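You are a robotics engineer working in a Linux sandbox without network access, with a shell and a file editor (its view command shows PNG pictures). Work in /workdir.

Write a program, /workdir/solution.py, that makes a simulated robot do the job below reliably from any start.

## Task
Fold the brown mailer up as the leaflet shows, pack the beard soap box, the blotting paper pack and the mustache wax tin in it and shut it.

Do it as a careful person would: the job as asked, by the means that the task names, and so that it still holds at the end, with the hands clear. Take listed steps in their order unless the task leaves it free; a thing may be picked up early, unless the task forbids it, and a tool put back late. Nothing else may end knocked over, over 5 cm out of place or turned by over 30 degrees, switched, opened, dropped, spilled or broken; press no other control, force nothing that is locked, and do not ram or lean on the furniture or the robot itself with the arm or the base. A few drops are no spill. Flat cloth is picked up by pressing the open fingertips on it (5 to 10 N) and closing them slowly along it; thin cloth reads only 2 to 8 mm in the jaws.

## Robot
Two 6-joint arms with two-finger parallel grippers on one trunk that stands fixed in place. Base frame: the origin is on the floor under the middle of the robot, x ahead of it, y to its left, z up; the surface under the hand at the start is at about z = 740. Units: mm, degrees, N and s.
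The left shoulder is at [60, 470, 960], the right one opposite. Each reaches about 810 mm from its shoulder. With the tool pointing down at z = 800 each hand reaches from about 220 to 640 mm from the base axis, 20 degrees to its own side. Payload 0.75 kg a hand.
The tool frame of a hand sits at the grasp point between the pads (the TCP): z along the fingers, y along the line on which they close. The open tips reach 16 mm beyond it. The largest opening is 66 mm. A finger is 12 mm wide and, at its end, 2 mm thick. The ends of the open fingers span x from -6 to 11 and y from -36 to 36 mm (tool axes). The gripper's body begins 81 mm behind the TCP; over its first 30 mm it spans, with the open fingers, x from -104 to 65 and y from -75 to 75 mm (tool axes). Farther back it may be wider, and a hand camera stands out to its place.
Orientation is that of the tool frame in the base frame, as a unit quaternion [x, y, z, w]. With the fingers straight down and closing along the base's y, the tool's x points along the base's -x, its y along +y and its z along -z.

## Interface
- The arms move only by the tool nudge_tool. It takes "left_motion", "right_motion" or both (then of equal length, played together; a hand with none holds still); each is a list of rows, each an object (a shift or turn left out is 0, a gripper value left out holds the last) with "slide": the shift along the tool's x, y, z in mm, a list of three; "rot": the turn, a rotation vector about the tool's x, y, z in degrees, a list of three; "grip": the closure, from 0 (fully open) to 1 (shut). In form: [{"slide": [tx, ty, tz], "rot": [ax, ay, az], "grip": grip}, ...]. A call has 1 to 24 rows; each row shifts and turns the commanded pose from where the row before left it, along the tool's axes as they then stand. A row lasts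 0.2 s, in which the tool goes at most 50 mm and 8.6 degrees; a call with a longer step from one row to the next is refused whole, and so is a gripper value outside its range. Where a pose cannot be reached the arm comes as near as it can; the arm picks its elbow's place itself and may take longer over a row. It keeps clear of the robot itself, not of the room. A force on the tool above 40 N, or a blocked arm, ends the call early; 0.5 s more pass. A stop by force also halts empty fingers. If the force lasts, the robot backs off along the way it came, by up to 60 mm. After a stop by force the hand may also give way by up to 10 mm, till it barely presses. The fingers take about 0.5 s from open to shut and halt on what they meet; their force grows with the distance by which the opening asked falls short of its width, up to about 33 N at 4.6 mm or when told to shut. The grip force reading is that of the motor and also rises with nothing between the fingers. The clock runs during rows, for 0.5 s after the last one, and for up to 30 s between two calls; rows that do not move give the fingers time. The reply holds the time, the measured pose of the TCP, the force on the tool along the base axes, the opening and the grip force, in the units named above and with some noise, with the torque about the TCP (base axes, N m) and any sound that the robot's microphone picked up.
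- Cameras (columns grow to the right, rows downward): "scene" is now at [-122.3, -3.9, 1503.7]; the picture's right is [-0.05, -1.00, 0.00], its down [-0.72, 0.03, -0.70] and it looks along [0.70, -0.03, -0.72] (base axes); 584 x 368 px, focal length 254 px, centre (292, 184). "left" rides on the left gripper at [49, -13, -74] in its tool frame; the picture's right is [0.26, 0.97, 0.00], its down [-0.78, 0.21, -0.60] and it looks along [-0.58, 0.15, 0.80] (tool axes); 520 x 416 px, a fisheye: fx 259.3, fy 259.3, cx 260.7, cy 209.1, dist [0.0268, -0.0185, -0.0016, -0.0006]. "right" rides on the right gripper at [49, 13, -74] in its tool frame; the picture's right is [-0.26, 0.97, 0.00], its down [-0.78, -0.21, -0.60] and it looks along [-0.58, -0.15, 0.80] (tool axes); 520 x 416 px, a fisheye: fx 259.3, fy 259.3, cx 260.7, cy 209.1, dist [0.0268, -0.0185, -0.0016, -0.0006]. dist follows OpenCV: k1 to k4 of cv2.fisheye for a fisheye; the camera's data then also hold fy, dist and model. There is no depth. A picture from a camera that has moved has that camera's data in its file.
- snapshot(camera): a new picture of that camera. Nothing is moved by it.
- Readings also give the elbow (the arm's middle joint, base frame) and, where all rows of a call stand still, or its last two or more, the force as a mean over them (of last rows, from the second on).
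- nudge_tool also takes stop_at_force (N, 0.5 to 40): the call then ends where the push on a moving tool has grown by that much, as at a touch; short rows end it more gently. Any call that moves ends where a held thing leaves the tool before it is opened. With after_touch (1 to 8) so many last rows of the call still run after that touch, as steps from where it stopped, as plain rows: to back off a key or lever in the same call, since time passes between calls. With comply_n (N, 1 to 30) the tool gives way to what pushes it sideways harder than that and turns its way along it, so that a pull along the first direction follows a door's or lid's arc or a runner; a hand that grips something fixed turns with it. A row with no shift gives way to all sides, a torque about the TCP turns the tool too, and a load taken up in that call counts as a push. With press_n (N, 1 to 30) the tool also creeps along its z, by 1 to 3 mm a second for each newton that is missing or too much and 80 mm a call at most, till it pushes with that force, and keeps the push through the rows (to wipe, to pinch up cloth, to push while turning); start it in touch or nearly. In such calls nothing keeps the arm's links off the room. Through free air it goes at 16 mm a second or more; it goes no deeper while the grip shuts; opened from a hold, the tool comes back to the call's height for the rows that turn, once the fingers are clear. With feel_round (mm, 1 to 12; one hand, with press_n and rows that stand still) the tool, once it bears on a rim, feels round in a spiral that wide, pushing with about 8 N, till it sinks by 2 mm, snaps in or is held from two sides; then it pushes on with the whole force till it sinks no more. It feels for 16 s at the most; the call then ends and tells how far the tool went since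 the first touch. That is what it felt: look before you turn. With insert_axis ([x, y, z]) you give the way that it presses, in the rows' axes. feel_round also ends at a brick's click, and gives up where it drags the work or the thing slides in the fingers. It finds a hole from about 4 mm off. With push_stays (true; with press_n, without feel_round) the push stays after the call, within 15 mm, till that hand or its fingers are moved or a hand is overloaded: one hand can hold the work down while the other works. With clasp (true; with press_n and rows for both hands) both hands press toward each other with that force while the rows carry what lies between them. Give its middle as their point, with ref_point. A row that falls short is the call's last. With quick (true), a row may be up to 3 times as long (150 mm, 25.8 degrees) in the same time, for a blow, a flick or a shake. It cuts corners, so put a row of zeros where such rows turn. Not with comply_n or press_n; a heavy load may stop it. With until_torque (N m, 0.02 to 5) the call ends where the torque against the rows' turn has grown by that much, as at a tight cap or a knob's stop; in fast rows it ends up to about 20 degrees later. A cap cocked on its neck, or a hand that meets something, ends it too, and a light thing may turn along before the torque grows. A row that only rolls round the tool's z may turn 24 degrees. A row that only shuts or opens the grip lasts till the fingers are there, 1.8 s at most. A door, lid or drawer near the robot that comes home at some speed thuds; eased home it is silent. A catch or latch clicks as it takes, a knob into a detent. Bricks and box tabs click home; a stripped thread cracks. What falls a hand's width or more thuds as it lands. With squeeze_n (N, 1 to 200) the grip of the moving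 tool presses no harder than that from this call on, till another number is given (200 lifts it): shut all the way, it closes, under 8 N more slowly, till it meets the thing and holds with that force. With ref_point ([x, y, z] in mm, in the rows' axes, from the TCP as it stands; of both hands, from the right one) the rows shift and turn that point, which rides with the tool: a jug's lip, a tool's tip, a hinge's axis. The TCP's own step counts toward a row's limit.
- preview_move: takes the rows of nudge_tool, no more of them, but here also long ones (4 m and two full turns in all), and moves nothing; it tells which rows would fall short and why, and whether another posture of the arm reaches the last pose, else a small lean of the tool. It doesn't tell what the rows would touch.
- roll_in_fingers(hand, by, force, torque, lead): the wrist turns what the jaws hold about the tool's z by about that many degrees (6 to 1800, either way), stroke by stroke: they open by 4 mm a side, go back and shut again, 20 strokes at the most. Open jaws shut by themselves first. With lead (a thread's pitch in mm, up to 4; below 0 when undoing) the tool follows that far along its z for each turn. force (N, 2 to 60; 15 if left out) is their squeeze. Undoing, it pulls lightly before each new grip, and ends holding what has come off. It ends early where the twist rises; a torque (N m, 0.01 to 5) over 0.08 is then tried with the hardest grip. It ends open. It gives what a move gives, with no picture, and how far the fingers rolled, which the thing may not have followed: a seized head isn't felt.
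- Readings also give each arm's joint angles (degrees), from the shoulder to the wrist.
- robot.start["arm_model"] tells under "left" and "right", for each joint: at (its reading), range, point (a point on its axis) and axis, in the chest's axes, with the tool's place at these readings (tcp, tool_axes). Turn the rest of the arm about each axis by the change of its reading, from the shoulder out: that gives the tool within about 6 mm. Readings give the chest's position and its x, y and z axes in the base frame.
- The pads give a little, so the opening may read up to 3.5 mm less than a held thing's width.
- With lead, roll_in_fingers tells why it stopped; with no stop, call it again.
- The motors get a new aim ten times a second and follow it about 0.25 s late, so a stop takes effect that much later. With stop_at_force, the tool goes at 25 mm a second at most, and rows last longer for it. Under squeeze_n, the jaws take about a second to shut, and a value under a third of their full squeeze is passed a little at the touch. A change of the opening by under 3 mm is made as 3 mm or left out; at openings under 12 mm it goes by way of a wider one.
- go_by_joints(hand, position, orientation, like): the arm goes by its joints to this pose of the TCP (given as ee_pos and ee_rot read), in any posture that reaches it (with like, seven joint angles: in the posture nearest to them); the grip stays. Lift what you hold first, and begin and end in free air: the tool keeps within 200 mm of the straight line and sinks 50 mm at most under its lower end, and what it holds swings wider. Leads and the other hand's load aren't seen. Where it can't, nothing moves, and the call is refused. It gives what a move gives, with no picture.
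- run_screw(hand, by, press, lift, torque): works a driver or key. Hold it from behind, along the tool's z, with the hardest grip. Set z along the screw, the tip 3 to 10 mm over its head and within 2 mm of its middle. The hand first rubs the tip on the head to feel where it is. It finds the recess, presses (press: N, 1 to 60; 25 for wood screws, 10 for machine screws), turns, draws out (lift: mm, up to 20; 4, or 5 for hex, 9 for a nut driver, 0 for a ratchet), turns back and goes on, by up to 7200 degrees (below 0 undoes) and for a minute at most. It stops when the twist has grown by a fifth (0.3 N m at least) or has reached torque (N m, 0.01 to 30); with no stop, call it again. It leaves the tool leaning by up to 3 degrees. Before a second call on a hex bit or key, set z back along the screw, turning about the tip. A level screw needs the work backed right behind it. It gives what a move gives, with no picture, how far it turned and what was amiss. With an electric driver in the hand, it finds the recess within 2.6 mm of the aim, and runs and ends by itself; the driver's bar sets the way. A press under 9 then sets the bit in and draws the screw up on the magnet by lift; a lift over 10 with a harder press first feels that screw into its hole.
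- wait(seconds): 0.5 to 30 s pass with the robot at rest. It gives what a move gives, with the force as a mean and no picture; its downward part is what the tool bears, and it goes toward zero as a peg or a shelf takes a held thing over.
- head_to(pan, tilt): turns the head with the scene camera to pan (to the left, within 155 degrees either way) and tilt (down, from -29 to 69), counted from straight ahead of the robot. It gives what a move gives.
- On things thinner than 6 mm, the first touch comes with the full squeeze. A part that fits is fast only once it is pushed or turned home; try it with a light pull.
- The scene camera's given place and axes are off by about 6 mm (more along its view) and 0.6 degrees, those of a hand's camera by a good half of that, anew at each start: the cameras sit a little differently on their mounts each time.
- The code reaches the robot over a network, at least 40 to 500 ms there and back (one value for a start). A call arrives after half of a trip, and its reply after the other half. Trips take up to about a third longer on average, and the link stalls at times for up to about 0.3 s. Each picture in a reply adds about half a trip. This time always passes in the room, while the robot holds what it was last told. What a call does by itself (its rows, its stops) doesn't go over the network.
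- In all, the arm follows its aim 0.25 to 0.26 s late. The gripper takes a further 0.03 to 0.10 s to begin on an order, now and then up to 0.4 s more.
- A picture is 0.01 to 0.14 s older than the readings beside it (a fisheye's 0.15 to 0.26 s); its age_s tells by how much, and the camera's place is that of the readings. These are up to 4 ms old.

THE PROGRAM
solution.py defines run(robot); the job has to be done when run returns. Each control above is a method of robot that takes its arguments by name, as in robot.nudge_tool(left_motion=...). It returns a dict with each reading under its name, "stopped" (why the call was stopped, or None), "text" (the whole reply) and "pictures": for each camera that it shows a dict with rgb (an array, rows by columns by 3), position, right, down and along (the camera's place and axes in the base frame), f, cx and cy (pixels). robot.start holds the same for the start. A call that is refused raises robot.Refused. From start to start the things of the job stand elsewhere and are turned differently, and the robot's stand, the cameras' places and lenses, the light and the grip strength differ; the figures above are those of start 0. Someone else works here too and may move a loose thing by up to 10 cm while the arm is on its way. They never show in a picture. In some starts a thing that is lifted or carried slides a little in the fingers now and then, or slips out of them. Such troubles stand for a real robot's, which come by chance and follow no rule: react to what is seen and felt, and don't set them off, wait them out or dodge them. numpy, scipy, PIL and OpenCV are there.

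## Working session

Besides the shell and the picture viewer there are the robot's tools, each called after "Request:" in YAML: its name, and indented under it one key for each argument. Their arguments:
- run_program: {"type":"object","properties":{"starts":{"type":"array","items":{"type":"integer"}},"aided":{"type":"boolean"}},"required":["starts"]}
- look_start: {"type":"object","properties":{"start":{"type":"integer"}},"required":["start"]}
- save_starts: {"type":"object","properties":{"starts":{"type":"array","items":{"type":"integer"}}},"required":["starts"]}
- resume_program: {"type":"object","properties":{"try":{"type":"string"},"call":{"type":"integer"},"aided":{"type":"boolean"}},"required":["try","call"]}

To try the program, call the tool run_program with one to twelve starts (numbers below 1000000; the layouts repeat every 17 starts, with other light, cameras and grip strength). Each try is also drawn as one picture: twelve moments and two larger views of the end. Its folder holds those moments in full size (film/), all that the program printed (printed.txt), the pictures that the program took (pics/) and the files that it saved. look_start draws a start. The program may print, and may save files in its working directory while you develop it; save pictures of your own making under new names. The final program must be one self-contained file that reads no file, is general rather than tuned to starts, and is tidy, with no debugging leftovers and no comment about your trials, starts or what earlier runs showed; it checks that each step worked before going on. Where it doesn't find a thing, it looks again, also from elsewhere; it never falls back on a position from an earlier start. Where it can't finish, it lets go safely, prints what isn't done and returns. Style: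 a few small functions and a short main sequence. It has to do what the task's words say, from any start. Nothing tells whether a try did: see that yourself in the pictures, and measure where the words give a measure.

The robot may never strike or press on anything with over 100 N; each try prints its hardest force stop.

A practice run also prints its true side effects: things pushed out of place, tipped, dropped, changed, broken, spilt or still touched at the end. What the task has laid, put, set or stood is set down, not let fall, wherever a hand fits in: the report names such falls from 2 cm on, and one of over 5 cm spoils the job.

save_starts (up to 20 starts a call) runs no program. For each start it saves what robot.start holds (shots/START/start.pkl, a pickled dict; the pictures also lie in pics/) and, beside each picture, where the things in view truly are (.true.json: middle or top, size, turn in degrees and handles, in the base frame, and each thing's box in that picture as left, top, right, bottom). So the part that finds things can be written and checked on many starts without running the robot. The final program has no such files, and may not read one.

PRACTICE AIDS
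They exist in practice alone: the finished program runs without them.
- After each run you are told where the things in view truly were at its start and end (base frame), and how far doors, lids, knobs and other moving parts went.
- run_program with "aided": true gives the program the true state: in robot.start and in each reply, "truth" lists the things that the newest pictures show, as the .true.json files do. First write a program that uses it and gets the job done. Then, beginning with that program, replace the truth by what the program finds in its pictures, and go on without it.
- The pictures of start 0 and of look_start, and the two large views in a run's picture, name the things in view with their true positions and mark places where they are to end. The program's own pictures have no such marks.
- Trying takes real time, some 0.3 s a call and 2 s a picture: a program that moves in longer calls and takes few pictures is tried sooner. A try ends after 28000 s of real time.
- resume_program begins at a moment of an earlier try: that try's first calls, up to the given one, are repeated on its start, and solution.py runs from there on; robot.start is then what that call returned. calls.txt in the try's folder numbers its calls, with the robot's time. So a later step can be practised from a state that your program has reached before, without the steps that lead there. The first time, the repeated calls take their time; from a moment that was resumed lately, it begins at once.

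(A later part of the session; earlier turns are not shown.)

```bash
cd /workdir && ls src dev && wc -l src/*.py && cat src/80_steps.py
```

```text
dev:
build.py
cal1.pkl
cal1.py
cal2.py
cal3.py
cal4.pkl
cal4.py
cal5.py
calls.py
d.py
dd
de
df
dfull.py
dry.py
e1.py
e10.py
e11.py
e12.py
e13.py
e14.py
e15.py
e16.py
e17.py
e18.py
e19.py
e2.py
e20.py
e21.py
e22.py
e23.py
e24.py
e25.py
e26.py
e27.py
e3.py
e4.py
e5.py
e6.py
e7.py
e8.py
e9.py
e_cal.py
ed.py
final.py
fing.py
full.py
geo.py
kin.py
lib.py
lib0.py
mosaic.png
mosaic.py
moves.py
neg.py
ov.py
pk.py
poses004.pkl
rec.py
seg
series.py
show.py
ss
sum.py
sv.py
tr.py
true_poses.npy
view.py

src:
00_head.py
10_kin.py
30_model.py
40_vision.py
50_belief.py
52_survey.py
55_things.py
60_rig.py
65_hand.py
70_setup.py
80_steps.py
85_pack.py
88_main.py
   74 src/00_head.py
   60 src/10_kin.py
  110 src/30_model.py
  157 src/40_vision.py
  157 src/50_belief.py
   86 src/52_survey.py
   56 src/55_things.py
  221 src/60_rig.py
  107 src/65_hand.py
   43 src/70_setup.py
  401 src/80_steps.py
  220 src/85_pack.py
  123 src/88_main.py
 1815 total
# ---------------------------------------------------------------- folding

# The mailer is folded at the bench. While its lid lies flat it needs more room ahead, and so lies nearer.
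BENCH, NEAR = np.array([362, 10, 0]), np.array([278, 10, 0])


def drag(rig, place):
    """Slide the blank to a place with a fingertip on each side of it."""
    belief, hands, start = rig.belief, rig.hands.values(), rig.belief.box()
    points = (-10, 125), (35, 125), (40, 75), (88, 112), (175, 105)
    for hand in hands:
        ahead = [min(apply(box, (*p, 0) * hand.mirror)[0] for box in (start, box_at(place))) > 260 for p in points]
        hand.land(points[np.argmax(ahead)], hand.squared(180, 30, 90), 9)
    paths = {hand.name: [] for hand in hands}
    for stage in np.linspace(belief.place(), place, 6)[1:]:
        for hand in hands:
            tip = apply(hand.arm.way.tool, TIP)
            shift = apply(box_at(stage) @ inv(start), tip) - tip
            paths[hand.name].append(hand.arm.way.shifted(shift, force=hand.arm.way.force + 4 * unit(shift) - 2 * UP))
    belief.x[belief.PLACE] = place
    rig.move(paths, step=6)
    rig.move({hand.name: [hand.arm.way.shifted(0 * UP), hand.arm.way.shifted(8 * UP)] for hand in hands}, step=3)


def push(hand, holder, ways, step=8.0):
    """Take a hand through waypoints while the holding hand sets itself against the push."""
    rest = holder.arm.way
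    braced = [rest.shifted(0 * UP, force=rest.force[2] * UP - 0.55 * way.force * (1, 1, 0)) for way in ways]
    hand.rig.move({hand.name: ways, holder.name: braced}, step)
    watch(hand, holder)


def force_home(hand, holder, way, limit=22.0):
    """Bear down until the fingertip is as deep as the waypoint or presses with the limit, and let the crease set."""
    want, normal = apply(way.tool, TIP), unit(way.force)
    for _ in range(12):
        push(hand, holder, [way], step=4)
        short = (want - hand.arm.tip()) @ normal
        if short < 0.7 or hand.arm.force[2] > limit:
            break
        way = way.shifted(-min(short, 2.0) * UP, force=way.force)
    hand.rig.pause(6)
    watch(hand, holder)


def pry(hand, holder, panel, edge, inward, heading, shape, strokes, slack):
    """Lift a flat panel with one upright finger against its cut edge; shape(angle) gives the hinge angles.

    The first stroke (angle, force) holds by friction alone and leaves the edge a little up; the second gets under it.
    A finger that gets ahead of its way by more than the slack has slipped."""
    rig, edge, inward = hand.rig, np.array([*edge, 0.0]), unit([*inward, 0])
    outward = np.degrees(np.arctan2(-inward[1], -inward[0]))
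    finger = np.sign(wrap(heading - outward))

    def way(point, force=0.0):
        return hand.way(point, (heading, 6, outward), OPENING, finger, force * inward)

    def stage(angle, depth, force):
        point = hand.spot(panel, edge, shape(angle))
        return way(point + (level - min(depth, point[2] / 2)) * UP - (force == 0) * 6 * inward, force)

    def stroke(low, top, force, depth):
        for part in (0.1, 2, force):
            start = stage(low, depth, part)
            push(hand, holder, [start.shifted(0 * UP, force=start.force + hand.arm.way.force[2] * UP)], 2)
            if low == 0:
                rig.press(hand.name, 4)
        angles = low + (top - low) * np.array([0.02, 0.04, 0.07, 0.11, 0.17, 0.25, 0.375, 0.5, 0.625, 0.75, 0.875, 1])
        push(hand, holder, [stage(a, depth, force if a < 30 else 0.6 * force) for a in angles], 5)
        ahead = np.linalg.norm(hand.arm.tip() - apply(hand.arm.way.tool, TIP))
        rig.pause(3)
        return ahead

    def find_table(clearance):
        hand.go(way(edge - clearance * inward + 9 * UP))
        rig.feel(hand.name, way(edge - clearance * inward + 4 * UP), 2.0)
        return hand.tip(finger)[2] + 0.4

    hand.swing(way(edge - 5 * inward + 60 * UP))
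    hand.go(way(edge - 5 * inward + 25 * UP))
    rig.belief.loosen(3, 1)
    rig.look(hand.name)
    (first, force), (second, _) = strokes
    level, height, low = find_table(5), hand.spot(panel, edge, hand.angles())[2], 0
    if height > 20:
        low = min(range(second - 4), key=lambda a: abs(hand.spot(panel, edge, shape(a))[2] - height))
        hand.go(stage(low, 10, 0))
    else:
        for more in (0, 2, 1):
            held = stroke(0, first, force + more, 0) < slack
            push(hand, holder, [stage(t * first, 0, 0) for t in (1, 0.6, 0.3)], 10)
            level = find_table(5 if held else 8)
            if held:
                break
            say('slip', more)
    if stroke(low, *strokes[1], 10) > 22:
        raise Unfinished("the edge slipped off the finger")


def lift_lid(hand, holder):
    """Pry the lid up by its wing, so that it stays half way up afterwards."""
    def turned(angle, force):
        box = hand.rig.belief.box()
        return Way(box @ fold({"back": angle})["back"] @ inv(box) @ pried.tool, OPENING, force * pried.force)

    WATCH[:] = "back", "lid", "left wing"
    holder.hold((-10, -5), (30, 25, 78), 18)
    pry(hand, holder, "left wing", (212, 115), (-0.89, -0.46), 110,
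        lambda a: {"back": a, "lid": min(8, 0.4 * a)}, ((22, 5.5), (48, 5.5)), 12)
    pried = hand.arm.way
    push(hand, holder, [turned(a, 0.7) for a in (8, 16, 24, 30)])
    hand.rig.pause(4)
    push(hand, holder, [turned(a, 0) for a in (22, 10, -2, -14)], 12)
    hand.leave((10, 45, 0), (10, 30, 60))


def fold_front(hand, holder):
    """Card springs back by a good third, so the wall is folded far over."""
    def way(angle, pushing=1):
        frame = fold({"front": angle})["front"]
        edge = hand.spot("front", (-119.4, np.interp(angle, (55, 100), (26, 42)), -1.4), {"front": angle})
        normal, down = (frame[:3, 2], frame[:3, 0]) if angle > 90 else (np.array([1, 0, 0]), -UP)
        stance = -90, np.interp(angle, (45, 100), (6, 20)), np.interp(angle, (45, 75), (180, 100))
        return hand.way(edge + 10 * down, stance, OPENING, 1, pushing * 4.5 * normal)

    WATCH[:] = "front", "back", "left front ear"
    holder.hold((12, 3), (-90, 38, 65), 23, (0, 0, 110))
    if hand.angles()["front"] < 32:
        pry(hand, holder, "front", (-119.4, 26), (1, 0), -90, lambda a: {"front": a}, ((26, 9), (45, 9)), 10)
    else:
        start = way(30, 0).shifted(hand.along((-6, 0, 0)))
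        hand.swing(start.shifted(70 * UP))
        hand.go(start)
        push(hand, holder, [way(a) for a in (35, 45)], 6)
    push(hand, holder, [way(a) for a in range(55, 146, 10)], 10)
    force_home(hand, holder, way(153))
    push(hand, holder, [way(a, 0) for a in range(140, 75, -15)], 12)
    hand.leave((-15, 10, 60))


def fold_back(hand, holder):
    """Swing the lid over with a level finger under the tuck flap, then slide down it and press on the back wall."""
    def way(angle, reach=245, pushing=1):
        angles = {"back": angle, "lid": pushing * np.interp(reach, (120, 245), (0, 7))}
        lean = min(np.interp(angle, (25, 50), (74, 80)), np.interp(reach, (170, 245), (40, 80)))
        toward = np.interp(angle, (25, 50), (14, 0)) + np.interp(reach, (105, 245), (70, 90))
        point = reach, np.interp(reach, (105, 245), (30, 60)), np.interp(reach, (170, 245), (-3.5, -10))
        force = pushing * 200 / (reach - FLOOR_U) * fold(angles)["lid"][:3, 2]
        stance = np.interp(angle, (40, 130), (95, 160)), lean, toward
        return hand.way(hand.spot("lid", point, angles), stance, force=force)

    WATCH[:] = "back", "lid", "front", "left back ear"
    holder.hold((-10, 147), (180, 38, 90), 20, (0, 30, 60))
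    start = hand.angles()["back"] - 3
    hand.swing(way(start, pushing=0).shifted(hand.along((0, 100, 10))))
    hand.go(way(start, pushing=0))
    push(hand, holder, [way(a) for a in np.linspace(start, 130, 10)[1:]], 10)
    push(hand, holder, [way(130, reach) for reach in (220, 195, 170, 140, 105)], 6)
    force_home(hand, holder, way(151, 105))
    push(hand, holder, [way(131, r, 0.3) for r in (105, 145, 195)] + [way(a, pushing=0) for a in range(125, 75, -12)], 10)
    hand.leave((0, 100, 0))


def fold_flap(hand, holder, way, behind, top):
    """Push a flap from behind round its upright crease, wait for the crease to set and let it come back."""
    start = way(-10, 0).shifted(hand.along(behind))
    hand.swing(start.shifted(hand.along((0, 85, 65))))
    hand.go(start)
    push(hand, holder, [way(a) for a in np.linspace(-10, top, 11)], 10)
    hand.rig.pause(5)
    push(hand, holder, [way(a, 0) for a in range(135, 74, -15)], 12)
    hand.shift((0, 90, 65))


def flap_stance(angle, wall):
    stances = {"front": ((200, 55, 90), (200, 55, 77)), "back": ((-20, 55, 90), (0, 55, 103))}[wall]
    return [np.interp(angle, (60, 140), pair) for pair in zip(*stances)]


def fold_ear(hand, holder, wall):
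    """The ear is pushed low down, where the push hardly bends its wall."""
    ear, end = f"left {wall} ear", np.sign(PANELS[wall][1][0])

    def way(angle, pushing=1):
        angles = {wall: 87, ear: angle}
        point = hand.spot(ear, (75 * end, 131, -3 - 3 * abs(np.cos(np.radians(angle)))), angles)
        return hand.way(point, flap_stance(angle, wall), force=pushing * 1.8 * fold(angles)[ear][:3, 2])

    WATCH[:] = f"{hand.name} {wall} ear", wall
    fold_flap(hand, holder, way, (36 * end, -10, 0), 150)


def fold_ears(hand, holder):
    holder.clamp()
    for wall in "back", "front":
        if hand.angles()[f"left {wall} ear"] < 70:
            fold_ear(hand, holder, wall)
    hand.leave((0, 5, 20))


# The side walls are worked on at this u, clear of the lid.
SIDE_U = -8


def rolling(hand, outer, curl, reach, pushing=1):
    """A fingertip on the inner wall, so far from its crease; the other finger comes up to the outer wall."""
    top = np.interp(curl, (25, 50, 135), (4, 16, 98))
    angles = {"left outer": outer, "left top": top, "left inner": curl - top}
    point = hand.spot("left inner", (SIDE_U, 163.1 + reach, -2), angles)
    lean, gap = np.interp(curl, (135, 155), (10, 0)), np.interp(curl, (135, 155), (OPENING, 50))
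    force = np.interp(curl, (20, 35), (0.4, 1)) * 150 / (reach + 5) * fold(angles)["left inner"][:3, 2]
    force[1] = min(force[1], np.interp(curl, (60, 100), (0, -1.5)))
    return hand.way(point, (0, lean, 90), gap, 1, pushing * force)


def raise_side(hand, holder):
    def prying(angle):
        outer, curl = np.interp(angle, (0, 28, 70), (0, 5, 35)), np.interp(angle, (0, 28, 70), (0, 28, 42))
        return {"left outer": outer, "left top": 0.3 * curl, "left inner": 0.7 * curl}

    def raising(outer):
        edge = hand.spot("left inner", (SIDE_U, 225.3, -1.4), {"left outer": outer, "left top": 10, "left inner": 28})
        return hand.way(edge - 12 * UP, (0, 6, 90), np.interp(outer, (40, 80), (OPENING, 25)), -1, (0, -2, 0))

    WATCH[:] = [f"{hand.name} {n}" for n in ("outer", "top", "inner", "front ear", "back ear")] + ["front", "back"]
    holder.clamp(20)
    pry(hand, holder, "left inner", (SIDE_U, 225.3), (0, -1), 0, prying, ((22, 9), (70, 9)), 20)
    push(hand, holder, [raising(a) for a in (45, 58, 70, 80, 90)])
    hand.rig.pause(3)
    push(hand, holder, [hand.arm.way.shifted(hand.along(v)) for v in ((0, 20, 10), (0, 90, 30), (0, 150, 30))], 15)
    hand.leave((0, 0, 30))


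def square_back(hand, holder):
    """Push the back wall nearly upright by the lid's wing.

    Leaning more, its ears stand too high for the side walls; leaning less, the wings are in their way."""
    lid = hand.angles()["lid"]
    ways = [hand.way(hand.spot("lid", (182, 122, -6), {"back": a, "lid": lid}), (180, 55, 85)) for a in (65, 74, 81, 85.5)]
    hand.swing(ways[0].shifted(hand.along((0, 70, 50))))
    for way in ways:
        hand.go(way, step=6)
        hand.rig.settle(hand.name, 1.2)
        watch(hand, holder)
    hand.go(ways[0])
    hand.shift((0, 70, 50))


def roll_side(hand, holder):
    """Roll the inner wall over the ears, pushing close to the creases first so that the wall's top bends too."""
    start = rolling(hand, 45, 15, 50, 0)
    ways = [rolling(hand, a, 22, 50) for a in (50, 70, 90)] + [rolling(hand, 90, 25, 11)]
    ways += [rolling(hand, 90, c, np.interp(c, (105, 156), (11, 58))) for c in (45, 60, 80, 100, 115, 130, 140, 148, 156)]
    hand.swing(start.shifted(hand.along((0, 40, 50))))
    hand.go(start.shifted(hand.along((0, 30, 0))), start.shifted(hand.along((0, 15, 0))))
    hand.rig.settle(hand.name, 2.0)
    for way in ways:
        push(hand, holder, [way])


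def roll_again(hand, holder, outer, curl):
    """Bring in a wall that has sprung back curled, with one finger flat on its outside and one on the inner wall."""
    def way(outer, curl):
        point = hand.spot("left inner", (-16, 213, -3), {"left outer": 90, "left top": 80, "left inner": curl - 80})
        cradle, box, wall = hand.way(point, stance, 95 - point[1], -1), hand.rig.belief.box(), hand.name + " outer"
        return Way(box @ fold({wall: outer - 90})[wall] @ inv(box) @ cradle.tool, cradle.gap)

    stance, curl = (180, 18, 180), np.clip(curl, 112, 130)
    start = way(outer - 8, curl - 5)
    hand.swing(start.shifted(hand.along((0, 40, 60))))
    hand.go(start.shifted(hand.along((0, 25, 25))), start)
    hand.rig.settle(hand.name, 2.0)
    ways = [way(a, curl) for a in np.linspace(outer, 92, 4)] + [way(92, 135), way(92, 152)]
    for step in ways + [hand.way(np.array([-16, 87, 16]), stance, 46)]:
        push(hand, holder, [step])


def latch_side(hand, holder):
    """Squeeze the rolled wall together and draw the inner wall down until both its tabs have clicked."""
    rig, clicks, first = hand.rig, hand.rig.clicks, hand.arm.way
    for higher in (0, 20, 10, 25):
        if higher:
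            push(hand, holder, [first.shifted(hand.along((0, 3, higher)), 24)], 12)
        rig.grip(hand.name, 0)
        watch(hand, holder)
        for _ in range(4):
            if hand.arm.gap > 12:
                push(hand, holder, [hand.arm.way.shifted(3 * UP)] * 3)
        top = hand.tip()[2]
        for force in range(8, 40, 4):
            hand.go(hand.arm.way.shifted(0 * UP, force=-force * UP))
            if hand.tip()[2] < top - 3 or hand.arm.force[2] > 29:
                break
        watch(hand, holder)
        hand.shift((0, 0, hand.tip()[2] - top))
        rig.grip(hand.name, 24)
        watch(hand, holder)
        if rig.clicks >= clicks + 2:
            break
    hand.leave((0, 0, 100))


def fold_side(hand, holder):
    WATCH[:] = [f"{hand.name} {n}" for n in ("outer", "top", "inner", "front ear", "back ear")] + ["front", "back"]
    holder.clamp(20)
    square_back(hand, holder)
    mark(hand.rig, 'squared ' + hand.name, '')
    outer, top, inner = (hand.angles()["left " + part] for part in ("outer", "top", "inner"))
    if top + inner < 70:
        roll_side(hand, holder)
    else:
        roll_again(hand, holder, outer, top + inner)
    mark(hand.rig, 'rolled ' + hand.name, '')
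    latch_side(hand, holder)


def seat_side(hand):
    """Bear on the top of a side wall until its tabs are home."""
    WATCH[:] = [f"{hand.name} {n}" for n in ("outer", "top", "inner", "front ear", "back ear")] + ["front", "back"]
    rig, way = hand.rig, hand.way(np.array([-28, 86, 72]), (-90, 3, 90), 14)
    hand.swing(way.shifted(50 * UP))
    hand.go(way.shifted(4 * UP))
    rig.settle(hand.name)
    rig.feel(hand.name, way, 3.0)
    for force in (12, 20, 30):
        rig.press(hand.name, force)
        watch(hand, hand)
    rig.pause(3)
    hand.leave((0, 0, 10), (0, 0, 50))


# ---------------------------------------------------------------- shutting

def fold_tuck(hand, holder):
    """Take the tuck flap by its corner and turn it about its crease. Left a little open, it holds the lid shut."""
    def way(angles, gap, out=0.0):
        moved = box @ fold({**upright, **angles})["tuck"] @ inv(box @ fold(upright)["tuck"])
        return Way(moved @ grasp.tool @ pose(None, (0, 0, -out)), gap)

    WATCH[:] = "back", "lid", "tuck"
    holder.hold_ridge()
    rig, box, now, upright = hand.rig, hand.rig.belief.box(), hand.angles(), {"back": 90}
    grasp = hand.way(hand.spot("tuck", (252, 52, 0), upright), (-90, 60, 90))
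    hand.swing(way(now, 40, 60))
    hand.go(way(now, 40))
    rig.settle(hand.name, 1.5)
    rig.grip(hand.name, 4)
    watch(hand, holder)
    push(hand, holder, [way({"tuck": a}, 4) for a in np.linspace(now["tuck"], 120, 9)[1:]], 10)
    rig.pause(5)
    push(hand, holder, [way({"tuck": a}, 4) for a in (100, 85, 70)], 10)
    rig.grip(hand.name, 30)
    hand.leave((0, 55, 30))


def fold_wing(hand, holder):
    def way(angle, pushing=1):
        angles = {"back": 89, "lid": pushing * np.interp(angle, (0, 30, 90, 150), (0, 7, 0, -4)), "left wing": angle}
        point = hand.spot("left wing", (168, 125, -3 - 3 * abs(np.cos(np.radians(angle)))), angles)
        return hand.way(point, flap_stance(angle, "back"), force=pushing * 3 * fold(angles)["left wing"][:3, 2])

    WATCH[:] = "back", "lid", "tuck", hand.name + " wing"
    holder.clamp(20, 20, 10)
    fold_flap(hand, holder, way, (15, 0, 0), 152)
    hand.leave((0, 5, 10))


def shut_lid(hand, holder):
    """One fingertip on the tuck flap and one on the lid bring the lid down with the flap inside the front wall.

    The holding hand makes way for the wing once the push is mostly downward."""
    def both(lid, tuck, on_lid, on_tuck, forward, down):
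        angles = {"back": 89.5, "lid": lid, "tuck": tuck}
        rear = hand.spot("lid", (229 - on_lid, 30, -1.4), angles)
        front = hand.spot("tuck", (229 + on_tuck, 30, -1.4), angles)
        u, _, z = rear - front
        tilt = np.degrees(np.arctan2(z, u))
        stance = -90, np.hypot(tilt, 22), np.degrees(np.arctan2(22, -tilt))
        return hand.way((rear + front) / 2, stance, np.hypot(u, z), force=(forward, 0, -down))

    def one(panel, reach, lid, tuck, down):
        point = hand.spot(panel, (reach, 30, -1.4), {"back": 89.5, "lid": lid, "tuck": tuck})
        return hand.way(point, (-90, 22, 90), OPENING, 1 if panel == "tuck" else -1, (0, 0, -down))

    WATCH[:] = "back", "lid", "tuck", "left wing", "right wing", "front"
    holder.hold_ridge()
    ways = [one("tuck", 271, 0, tuck, down) for tuck, down in ((55, 0), (80, 2), (100, 3))]
    ways += [both(*stage) for stage in ((3, 116, 20, 42, 0, 3), (15, 116, 27, 41, -2, 4), (30, 116, 35, 39, -1, 5),
                                        (45, 116, 43, 37, 0, 6), (55, 116, 48, 35, 1, 6), (63, 116, 52, 31, 2, 6),
                                        (72, 110, 54, 24, 2, 6))]
    ways += [one("lid", 175, lid, 90, down) for lid, down in ((76, 5), (83, 6), (90, 8), (91, 14))]
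    hand.swing(ways[0].shifted(30 * UP))
    for way in ways[:7]:
        push(hand, holder, [way], 6)
    holder.leave((0, 0, 6), (0, 30, 15), (0, 15, 40))
    for way in ways[7:]:
        hand.go(way, step=6)
        watch(hand, holder)
    hand.leave((0, 0, 10), (0, 0, 60))
```

```bash
cd /workdir && cat dev/e27.py && cat dev/final.py && cat src/88_main.py
```

```text
def main(robot):
    rig=Rig(robot); restore(rig); left,right=rig.hands.values()
    WATCH[:] = [f"left {n}" for n in ("outer", "top", "inner", "front ear", "back ear")] + ["front", "back"]
    goal={"front": 90, "back": 87, "left outer": 90, "left top": 85, "left inner": 92}
    if RESUME=='rolled left':
        attempt(rig,'latch',lambda: latch_side(left,right),goal)
    else:
        attempt(rig,'roll',lambda: fold_side(left,right),goal)
    say(rig.clicks)
"""make the final solution.py from src, without the development hooks"""
import glob,re,sys,subprocess
s=''.join(open(f).read() for f in sorted(glob.glob('/workdir/src/[0-8]*.py')))
def once(a,b):
    global s
    assert s.count(a)==1,(a,s.count(a)); s=s.replace(a,b)
once('''    if not skip(rig, 'cal'):
        calibrate(rig)
        for hand in SIDE:
            rig.swing(hand, post(hand))
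        mark(rig, 'cal')
''','''    calibrate(rig)
    for hand in SIDE:
        rig.swing(hand, post(hand))
''')
once("if hasattr(rig, 'pictures'): ","")
once('''    edges["miss"] = found - slope @ dx
    edges["agree"] = (weight > 0) & (np.abs(edges["miss"]) < 1.5)''','''    edges["agree"] = (weight > 0) & (np.abs(found - slope @ dx) < 1.5)''')
once('''    thing = find_thing(picture, view, name, False) or find_thing(picture, view, name, True)
    report(rig, camera, name, thing)
    return thing
''','''    return find_thing(picture, view, name, False) or find_thing(picture, view, name, True)
''')
s=re.sub(r'(?m)^ *(say\(|watch\(|mark\(|WATCH\[:\]|if skip\(|self\.edges =|best\.miss =).*\n','',s)
s=re.sub(r'\n\n\n\n+','\n\n\n',s).rstrip('\n')+'\n'
for w in 'say(','watch(','mark(','WATCH','skip(','report(','truth','hasattr': assert w not in s,w
compile(s,'solution.py','exec'); open(sys.argv[1] if len(sys.argv)>1 else '/workdir/solution.py','w').write(s)
print(len(s.split('\n')),'lines; longest',max(map(len,s.split('\n'))))
# ---------------------------------------------------------------- the job

@contextmanager
def reporting(rig, aim):
    """Tell of a trouble and go on."""
    try:
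        yield
    except (Unfinished, rig.robot.Refused) as trouble:
        print(f"{aim}: {trouble}")


def withdraw(rig):
    """Set down what is carried. Then both hands let go and stand back, the one that holds the mailer last."""
    carrier, rig.carrying = rig.carrying, None
    if carrier and rig.arms[carrier].gap > 10:
        with reporting(rig, "set down"):
            rig.feel(carrier, rig.arms[carrier].way, 3.0, reach=110, step=3)
    for hand in sorted(rig.hands.values(), key=lambda hand: hand.way_out is not None):
        for _ in range(3):
            if hand.busy:
                with reporting(rig, "stand back"):
                    hand.leave()


def attempt(rig, aim, step, goal=None):
    """Do a step, stand back and look. Returns whether the mailer is seen clearly."""
    with reporting(rig, aim):
        step()
    withdraw(rig)
    clear = np.mean(survey(rig, goal)) > GOOD_FIT
    mark(rig, aim, '')
    return clear


def achieve(rig, aim, step, done, goal=None, tries=3, remedy=None):
    """Try a step until it shows to be done. The goal tells which hinges it moves, and to about where."""
    if skip(rig, aim): return
    for count in range(tries):
        if count and remedy:
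            remedy()
        if attempt(rig, aim, step, goal) and done():
            return
    raise Unfinished(f"could not {aim}")


def folded(rig, least, *hinges):
    return lambda: all(rig.belief.angles()[name] > least for name in hinges)


def bring_to(rig, place):
    achieve(rig, f"bring the blank to {place[0]:.0f}", lambda: drag(rig, place), lambda: rig.belief.near(place, 12, 5), tries=4)


def make_room(rig):
    """Bring the blank a little farther ahead, in case the table ends too close to its front edge for a finger."""
    bring_to(rig, BENCH + (np.clip(rig.belief.place()[0] + 12 - BENCH[0], 5, 25), 0, 0))


def fold_up(rig):
    left, right = rig.hands.values()
    bring_to(rig, NEAR)
    achieve(rig, "lift the lid", lambda: lift_lid(left, right), folded(rig, 25, "back"), {"back": 34, "lid": 2}, 5)
    bring_to(rig, BENCH + (8, 0, 0))
    achieve(rig, "raise the front wall", lambda: fold_front(left, right), folded(rig, 80, "front"),
            {"front": 92, "left front ear": -35, "right front ear": -35}, 5, lambda: make_room(rig))
    if not rig.belief.near(BENCH, 15, 6):
        bring_to(rig, BENCH)
    achieve(rig, "raise the back wall", lambda: fold_back(left, right), folded(rig, 80, "back"),
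            {"back": 95, "lid": 2, "front": 84, "left back ear": -30, "right back ear": -30})
    for hand, holder in ((right, left), (left, right)):
        ears = f"{hand.name} front ear", f"{hand.name} back ear"
        achieve(rig, f"fold in the {hand.name} ears", lambda: fold_ears(hand, holder), folded(rig, 65, *ears),
                {"front": 89, "back": 87, **dict.fromkeys(ears, 90)})
    for hand, holder in ((left, right), (right, left)):
        outer, top, inner, *ears = (f"{hand.name} {part}" for part in ("outer", "top", "inner", "front ear", "back ear"))
        achieve(rig, f"raise the {hand.name} wall", lambda: raise_side(hand, holder), folded(rig, 30, outer),
                {outer: 44, top: 10, inner: 10})
        achieve(rig, f"roll the {hand.name} wall", lambda: fold_side(hand, holder), folded(rig, 76, outer),
                {"front": 90, "back": 87, outer: 90, top: 85, inner: 92})
        rig.belief.expect(dict.fromkeys((outer, top, inner, *ears), 90), 1)
        achieve(rig, f"seat the {hand.name} wall", lambda: seat_side(hand), lambda: rig.clicks >= (2 if hand is left else 4))
        rig.belief.locked.update(dict.fromkeys(("front", "back", outer, *ears), 89.5))


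def fill(rig):
    order = list(SIZE)
    for count, name in enumerate(order, 1):
        achieve(rig, f"pack the {name}", lambda: pack(rig, name, order[count:]),
                lambda: place_inside(rig, name) is not None, tries=10)
        if hasattr(rig, 'pictures'): arrange(rig, order[:count])


def shut(rig):
    left, right = rig.hands.values()
    achieve(rig, "fold the tuck flap", lambda: fold_tuck(left, right), folded(rig, 50, "tuck"), {"tuck": 66, "lid": 2})
    for hand, holder in ((left, right), (right, left)):
        wing = f"{hand.name} wing"
        achieve(rig, f"fold the {wing}", lambda: fold_wing(hand, holder), folded(rig, 85, wing), {wing: 95, "lid": 0})
    achieve(rig, "shut the lid", lambda: shut_lid(left, right), folded(rig, 85, "lid"), {"lid": 90, "tuck": 89}, 2)


def get_ready(rig):
    if not skip(rig, 'cal'):
        calibrate(rig)
        for hand in SIDE:
            rig.swing(hand, post(hand))
        mark(rig, 'cal')
    achieve(rig, "clear the bench", lambda: clear_bench(rig), lambda: not in_the_way(rig)[0], tries=5)


STAGES = [("make room for the work", get_ready), ("fold the mailer up", fold_up), ("pack it", fill), ("shut it", shut)]


def run(robot):
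    rig = Rig(robot)
    for count, (_, stage) in enumerate(STAGES):
        try:
            stage(rig)
        except (Unfinished, robot.Refused) as trouble:
            withdraw(rig)
            print(f"Stopped ({trouble}). Not done:", ", ".join(aim for aim, _ in STAGES[count:]))
            return
    print("The mailer is folded, packed and shut.")
```

```bash
cd /workdir && cat src/00_head.py src/30_model.py src/65_hand.py
```

```text
"""Fold a roll-end mailer with two hands, pack three things in it and shut it."""
import re
from contextlib import contextmanager

import cv2
import numpy as np
from scipy.ndimage import map_coordinates
from scipy.optimize import least_squares
from scipy.spatial.transform import Rotation

TABLE = 740.0
SIDE = {"left": 1, "right": -1}
OTHER = {"left": "right", "right": "left"}
UP = np.array([0.0, 0.0, 1.0])


class Unfinished(Exception):
    """A step could not be done."""


# ---------------------------------------------------------------- geometry

def turn(axis, degrees):
    x, y, z = np.asarray(axis, float) / np.linalg.norm(axis)
    k = np.array([[0, -z, y], [z, 0, -x], [-y, x, 0]])
    a = np.radians(degrees)
    return np.eye(3) + np.sin(a) * k + (1 - np.cos(a)) * k @ k


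def rx(a):
    return turn((1, 0, 0), a)


def ry(a):
    return turn((0, 1, 0), a)


def rz(a):
    return turn((0, 0, 1), a)


def pose(rot=None, pos=(0, 0, 0)):
    t = np.eye(4)
    t[:3, :3] = np.eye(3) if rot is None else rot
    t[:3, 3] = pos
    return t


def inv(t):
    return pose(t[:3, :3].T, -t[:3, :3].T @ t[:3, 3])


def apply(t, points):
    return np.asarray(points, float) @ t[:3, :3].T + t[:3, 3]


def rotvec(rot):
    return Rotation.from_matrix(rot).as_rotvec(degrees=True)


def small_pose(x):
    """The pose of a shift x[:3] and a rotation vector x[3:]."""
    return pose(Rotation.from_rotvec(x[3:], degrees=True).as_matrix(), x[:3])


def unit(v):
    v = np.asarray(v, float)
    return v / (np.linalg.norm(v, axis=-1, keepdims=True) + 1e-12)


def wrap(degrees):
    return (degrees + 180) % 360 - 180


# ---------------------------------------------------------------- the mailer's shape
# The mailer's frame lies in the middle of its floor: u (x) toward the lid, v (y) to the left.

CARD = 2.8
FLOOR_U, FLOOR_V, WALL = 56.5, 93.3, 62.9
EAR_V, WING_V, LID = 89.9, 81.9, 109.6


def both_sides(half):
    return half + [(u, -v) for u, v in reversed(half)]


def flat_panels():
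    """name: (parent, a point of the hinge, its axis, the outline in the flat blank)."""
    panels = {
        "floor": (None, (0, 0), (0, 1), [(-56.5, 93.3), (56.5, 93.3), (56.5, -93.3), (-56.5, -93.3)]),
        "front": ("floor", (-FLOOR_U, 0), (0, 1),
                  both_sides([(-109.4, 0.1), (-112.3, 7.1), (-119.4, 10), (-119.4, 89.9), (-56.5, 89.9)])),
        "back": ("floor", (FLOOR_U, 0), (0, -1), both_sides([(119.4, 89.9), (56.5, 89.9)])),
        "lid": ("back", (119.4, 0), (0, -1), both_sides([(229, 81.9), (119.4, 81.9)])),
        "tuck": ("lid", (229, 0), (0, -1),
                 both_sides([(286.5, 59), (284.5, 68), (278, 75), (268, 77.3), (229, 77.3)])),
    }
    ear = [(60, 89.9), (60.3, 138.5), (63.5, 142), (102, 142), (116, 117.5), (117.3, 89.9)]
    wing = [(121.5, 81.9), (125.3, 96), (135, 110), (150, 124), (168.5, 135.8), (204.5, 135.8), (224, 81.9)]
    for hand, s in SIDE.items():
        for name, parent, v, outline in (
                ("outer", "floor", FLOOR_V, [(-58.3, 93.3), (-58.3, 156.2), (58.3, 156.2), (58.3, 93.3)]),
                ("top", hand + " outer", 156.2, [(-54.3, 156.2), (-54.3, 163.1), (54.3, 163.1), (54.3, 156.2)]),
                ("inner", hand + " top", 163.1, [(-54.2, 163.1), (-51.2, 225.3), (51.2, 225.3), (54.2, 163.1)]),
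                ("front ear", "front", EAR_V, [(-a, b) for a, b in ear]),
                ("back ear", "back", EAR_V, ear),
                ("wing", "lid", WING_V, wing)):
            panels[f"{hand} {name}"] = (parent, (0, s * v), (s, 0), [(a, s * b) for a, b in outline])
    return panels


PANELS = flat_panels()
NAMES = list(PANELS)
HINGES = NAMES[1:]
CORNERS = [np.array([(u, v, 0) for u, v in PANELS[name][3]]) for name in NAMES]
SLOTS = [[(a * u, s * v) for u, v in ((18, 84.2), (42.3, 84.2), (42.3, 89), (18, 89))]
         for a in (1, -1) for s in (1, -1)]


def fold(angles):
    """The pose of each panel (flat coordinates to the mailer's frame) at these hinge angles."""
    poses = {"floor": np.eye(4)}
    for name in HINGES:
        parent, point, axis, _ = PANELS[name]
        rot, point = turn((*axis, 0), angles.get(name, 0)), np.array([*point, 0.0])
        poses[name] = poses[parent] @ pose(rot, point - rot @ point)
    return poses


def panel_map():
    """The flat blank as a picture of panel numbers, a pixel to half a millimetre."""
    image = np.full((1000, 1200), 255, np.uint8)
    for k, outline in [(k, PANELS[n][3]) for k, n in enumerate(NAMES)] + [(255, s) for s in SLOTS]:
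        cv2.fillPoly(image, [np.round((np.array(outline) + (300, 250)) * 16).astype(np.int32)], k, shift=3)
    return image


PANEL_MAP = panel_map()


def panel_at(points):
    cols, rows = np.round((points[..., :2] + (300, 250)) * 2).astype(int).T
    return PANEL_MAP[np.clip(rows, 0, 999), np.clip(cols, 0, 1199)].T


def depths(k, panel, origin, rays):
    """How far each ray goes before it meets panel number k at this pose."""
    back = inv(panel)
    o, d = apply(back, origin), rays @ back[:3, :3].T
    t = np.clip((np.sign(o[2]) * CARD / 2 - o[2]) / (d[:, 2] + 1e-12), -1, 2000)
    return np.where((t > 0) & (panel_at(o + d * t[:, None]) == k), t, np.inf)


def nearest(distances):
    """The number of the first panel on each ray (255: none)."""
    return np.where(np.isfinite(np.min(distances, 0)), np.argmin(distances, 0), 255)


def cast(poses, origin, rays):
    return nearest([depths(k, poses[name], origin, rays) for k, name in enumerate(NAMES)])


def edge_samples(step=4.0):
    """Points on the cut edges and creases: panel, place, outward direction, and the panel beyond."""
    rows = []
    for k, outline in [(k, PANELS[n][3]) for k, n in enumerate(NAMES)] + [(0, s) for s in SLOTS]:
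        outline = np.array(outline, float)
        for a, b in zip(outline, np.roll(outline, -1, 0)):
            length = np.linalg.norm(b - a)
            normal = unit([b[1] - a[1], a[0] - b[0]])
            if panel_at((a + b) / 2 + normal * 1.2) == k:
                normal = -normal
            count = int((length - 2) / step)
            for t in (np.arange(count) + 1) / (count + 1):
                point = a + (b - a) * t
                rows.append((k, *point, *normal, panel_at(point + normal)))
    rows = np.array(rows)
    flat = np.zeros((len(rows), 1))
    return rows[:, 0].astype(int), np.hstack([rows[:, 1:3], flat]), np.hstack([rows[:, 3:5], flat]), rows[:, 5]


EDGE_PANEL, EDGE_POINT, EDGE_OUT, EDGE_BEYOND = edge_samples()


def home(hand):
    """Over the things beside the mailer."""
    return at(attitude(180), (350, 330 * SIDE[hand], 1000), OPENING)


def post(hand):
    """Beside the mailer, with the camera on it."""
    s = SIDE[hand]
    return at(attitude(90 * s, 30, 90 * s), (345, 10 + 215 * s, 970), OPENING)


class Hand:
    """An arm at work on the mailer. Places are given as for the left hand, in the mailer's frame.

    A stance is the heading of the hand's camera side, the wrist's lean and the azimuth that it leans to."""

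    def __init__(self, rig, name):
        self.rig, self.name, self.arm, self.side = rig, name, rig.arms[name], SIDE[name]
        self.mirror = np.array([1, self.side, 1])
        self.busy, self.way_out = False, None

    def way(self, point, stance, gap=0.0, finger=0, force=(0, 0, 0)):
        box, (heading, lean, toward) = self.rig.belief.box(), stance
        rot = box[:3, :3] @ attitude(heading * self.side, lean, toward * self.side)
        return at(rot, apply(box, point * self.mirror), gap, finger * self.side, self.along(force))

    def along(self, vector):
        return self.rig.belief.box()[:3, :3] @ (vector * self.mirror)

    def squared(self, heading, lean, toward):
        """The stance that stays the same to the robot however the mailer is turned."""
        askew = self.side * self.rig.belief.place()[2]
        return heading - askew, lean, toward - askew

    def tip(self, finger=0):
        return apply(inv(self.rig.belief.box()), self.arm.tip(finger * self.side)) * self.mirror

    def angles(self):
        """The hinge angles, named as for the left hand."""
        swap = {self.name: "left", OTHER[self.name]: "right"}
        return {" ".join(swap.get(word, word) for word in name.split()): angle
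                for name, angle in self.rig.belief.angles().items()}

    def spot(self, panel, point, angles):
        """Where a point of a panel, given in the flat blank, lies at these hinge angles."""
        return apply(fold(angles)[panel], point)

    def go(self, *ways, step=12.0):
        self.rig.go(self.name, *ways, step=step)

    def shift(self, vector, gap=None, step=20.0):
        self.go(self.arm.way.shifted(self.along(vector), gap), step=step)

    def swing(self, way):
        self.busy, self.way_out = True, None
        self.rig.swing(self.name, way)

    def leave(self, *shifts):
        """Stop pushing, let go and withdraw: by these shifts, the way it came, or back along the fingers."""
        self.shift((0, 0, 0))
        if self.arm.gap > self.arm.way.gap + 1.5:
            self.rig.grip(self.name, min(max(self.arm.gap + 8, 36), OPENING))
        for vector in shifts or self.way_out or ():
            self.shift(vector, step=np.linalg.norm(vector) / 4 + 2)
        if not shifts and not self.way_out:
            back = -50 * self.arm.way.tool[:3, 2]
            self.go(self.arm.way.shifted(back), self.arm.way.shifted(back + 50 * UP))
        self.rig.swing(self.name, post(self.name))
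        self.rig.jump(self.name, post(self.name).tool)
        self.busy = False

    def land(self, point, stance, force, above=(0, 0, 60), height=1.4, reach=12.0):
        """Press down on a place of the card with the shut fingertips."""
        point = np.array([*point, height + 5.6])
        self.swing(self.way(point + above, stance))
        self.go(self.way(point + 4 * UP, stance), step=20)
        self.way_out = (0, 0, 10), above
        self.rig.feel(self.name, self.way(point, stance), 2.0, reach)
        self.rig.press(self.name, force)

    def hold(self, point, stance, force, above=(0, 0, 60), height=1.4):
        self.land(point, stance, force, above, height)
        survey(self.rig)
        if np.linalg.norm(self.tip()[:2] - point) > 14:
            raise Unfinished("the mailer is not under the holding hand")

    def hold_ridge(self):
        """Bear on a side wall with the fingers laid flat across it, since a tip would wedge itself in."""
        self.hold((-36, 82), (82, 76, 82), 15, (0, 30, 50), 69)

    def clamp(self, force=10.0, place=36.0, lean=20.0):
        """Take the standing front wall between the fingers, bring the mailer to the bench and bear down on it."""
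        belief, way = self.rig.belief, self.way(np.array([-FLOOR_U, place, 33]), (-90, lean, 90), 44)
        self.swing(way.shifted(self.along((-45, 10, 75))))
        self.go(way.shifted(self.along((-14, 0, 42))), way)
        self.way_out = (-12, 5, 45), (-35, 10, 35)
        self.rig.settle(self.name, 1.5)
        if not 0.8 < self.rig.grip(self.name, 0) < 6:
            raise Unfinished("the front wall is not between the fingers")
        if not belief.near(BENCH, 12, 4):
            start = belief.box()
            belief.x[belief.PLACE] = BENCH
            self.go(Way(belief.box() @ inv(start) @ self.arm.way.tool), step=8)
        self.rig.press(self.name, force)
        survey(self.rig)
```

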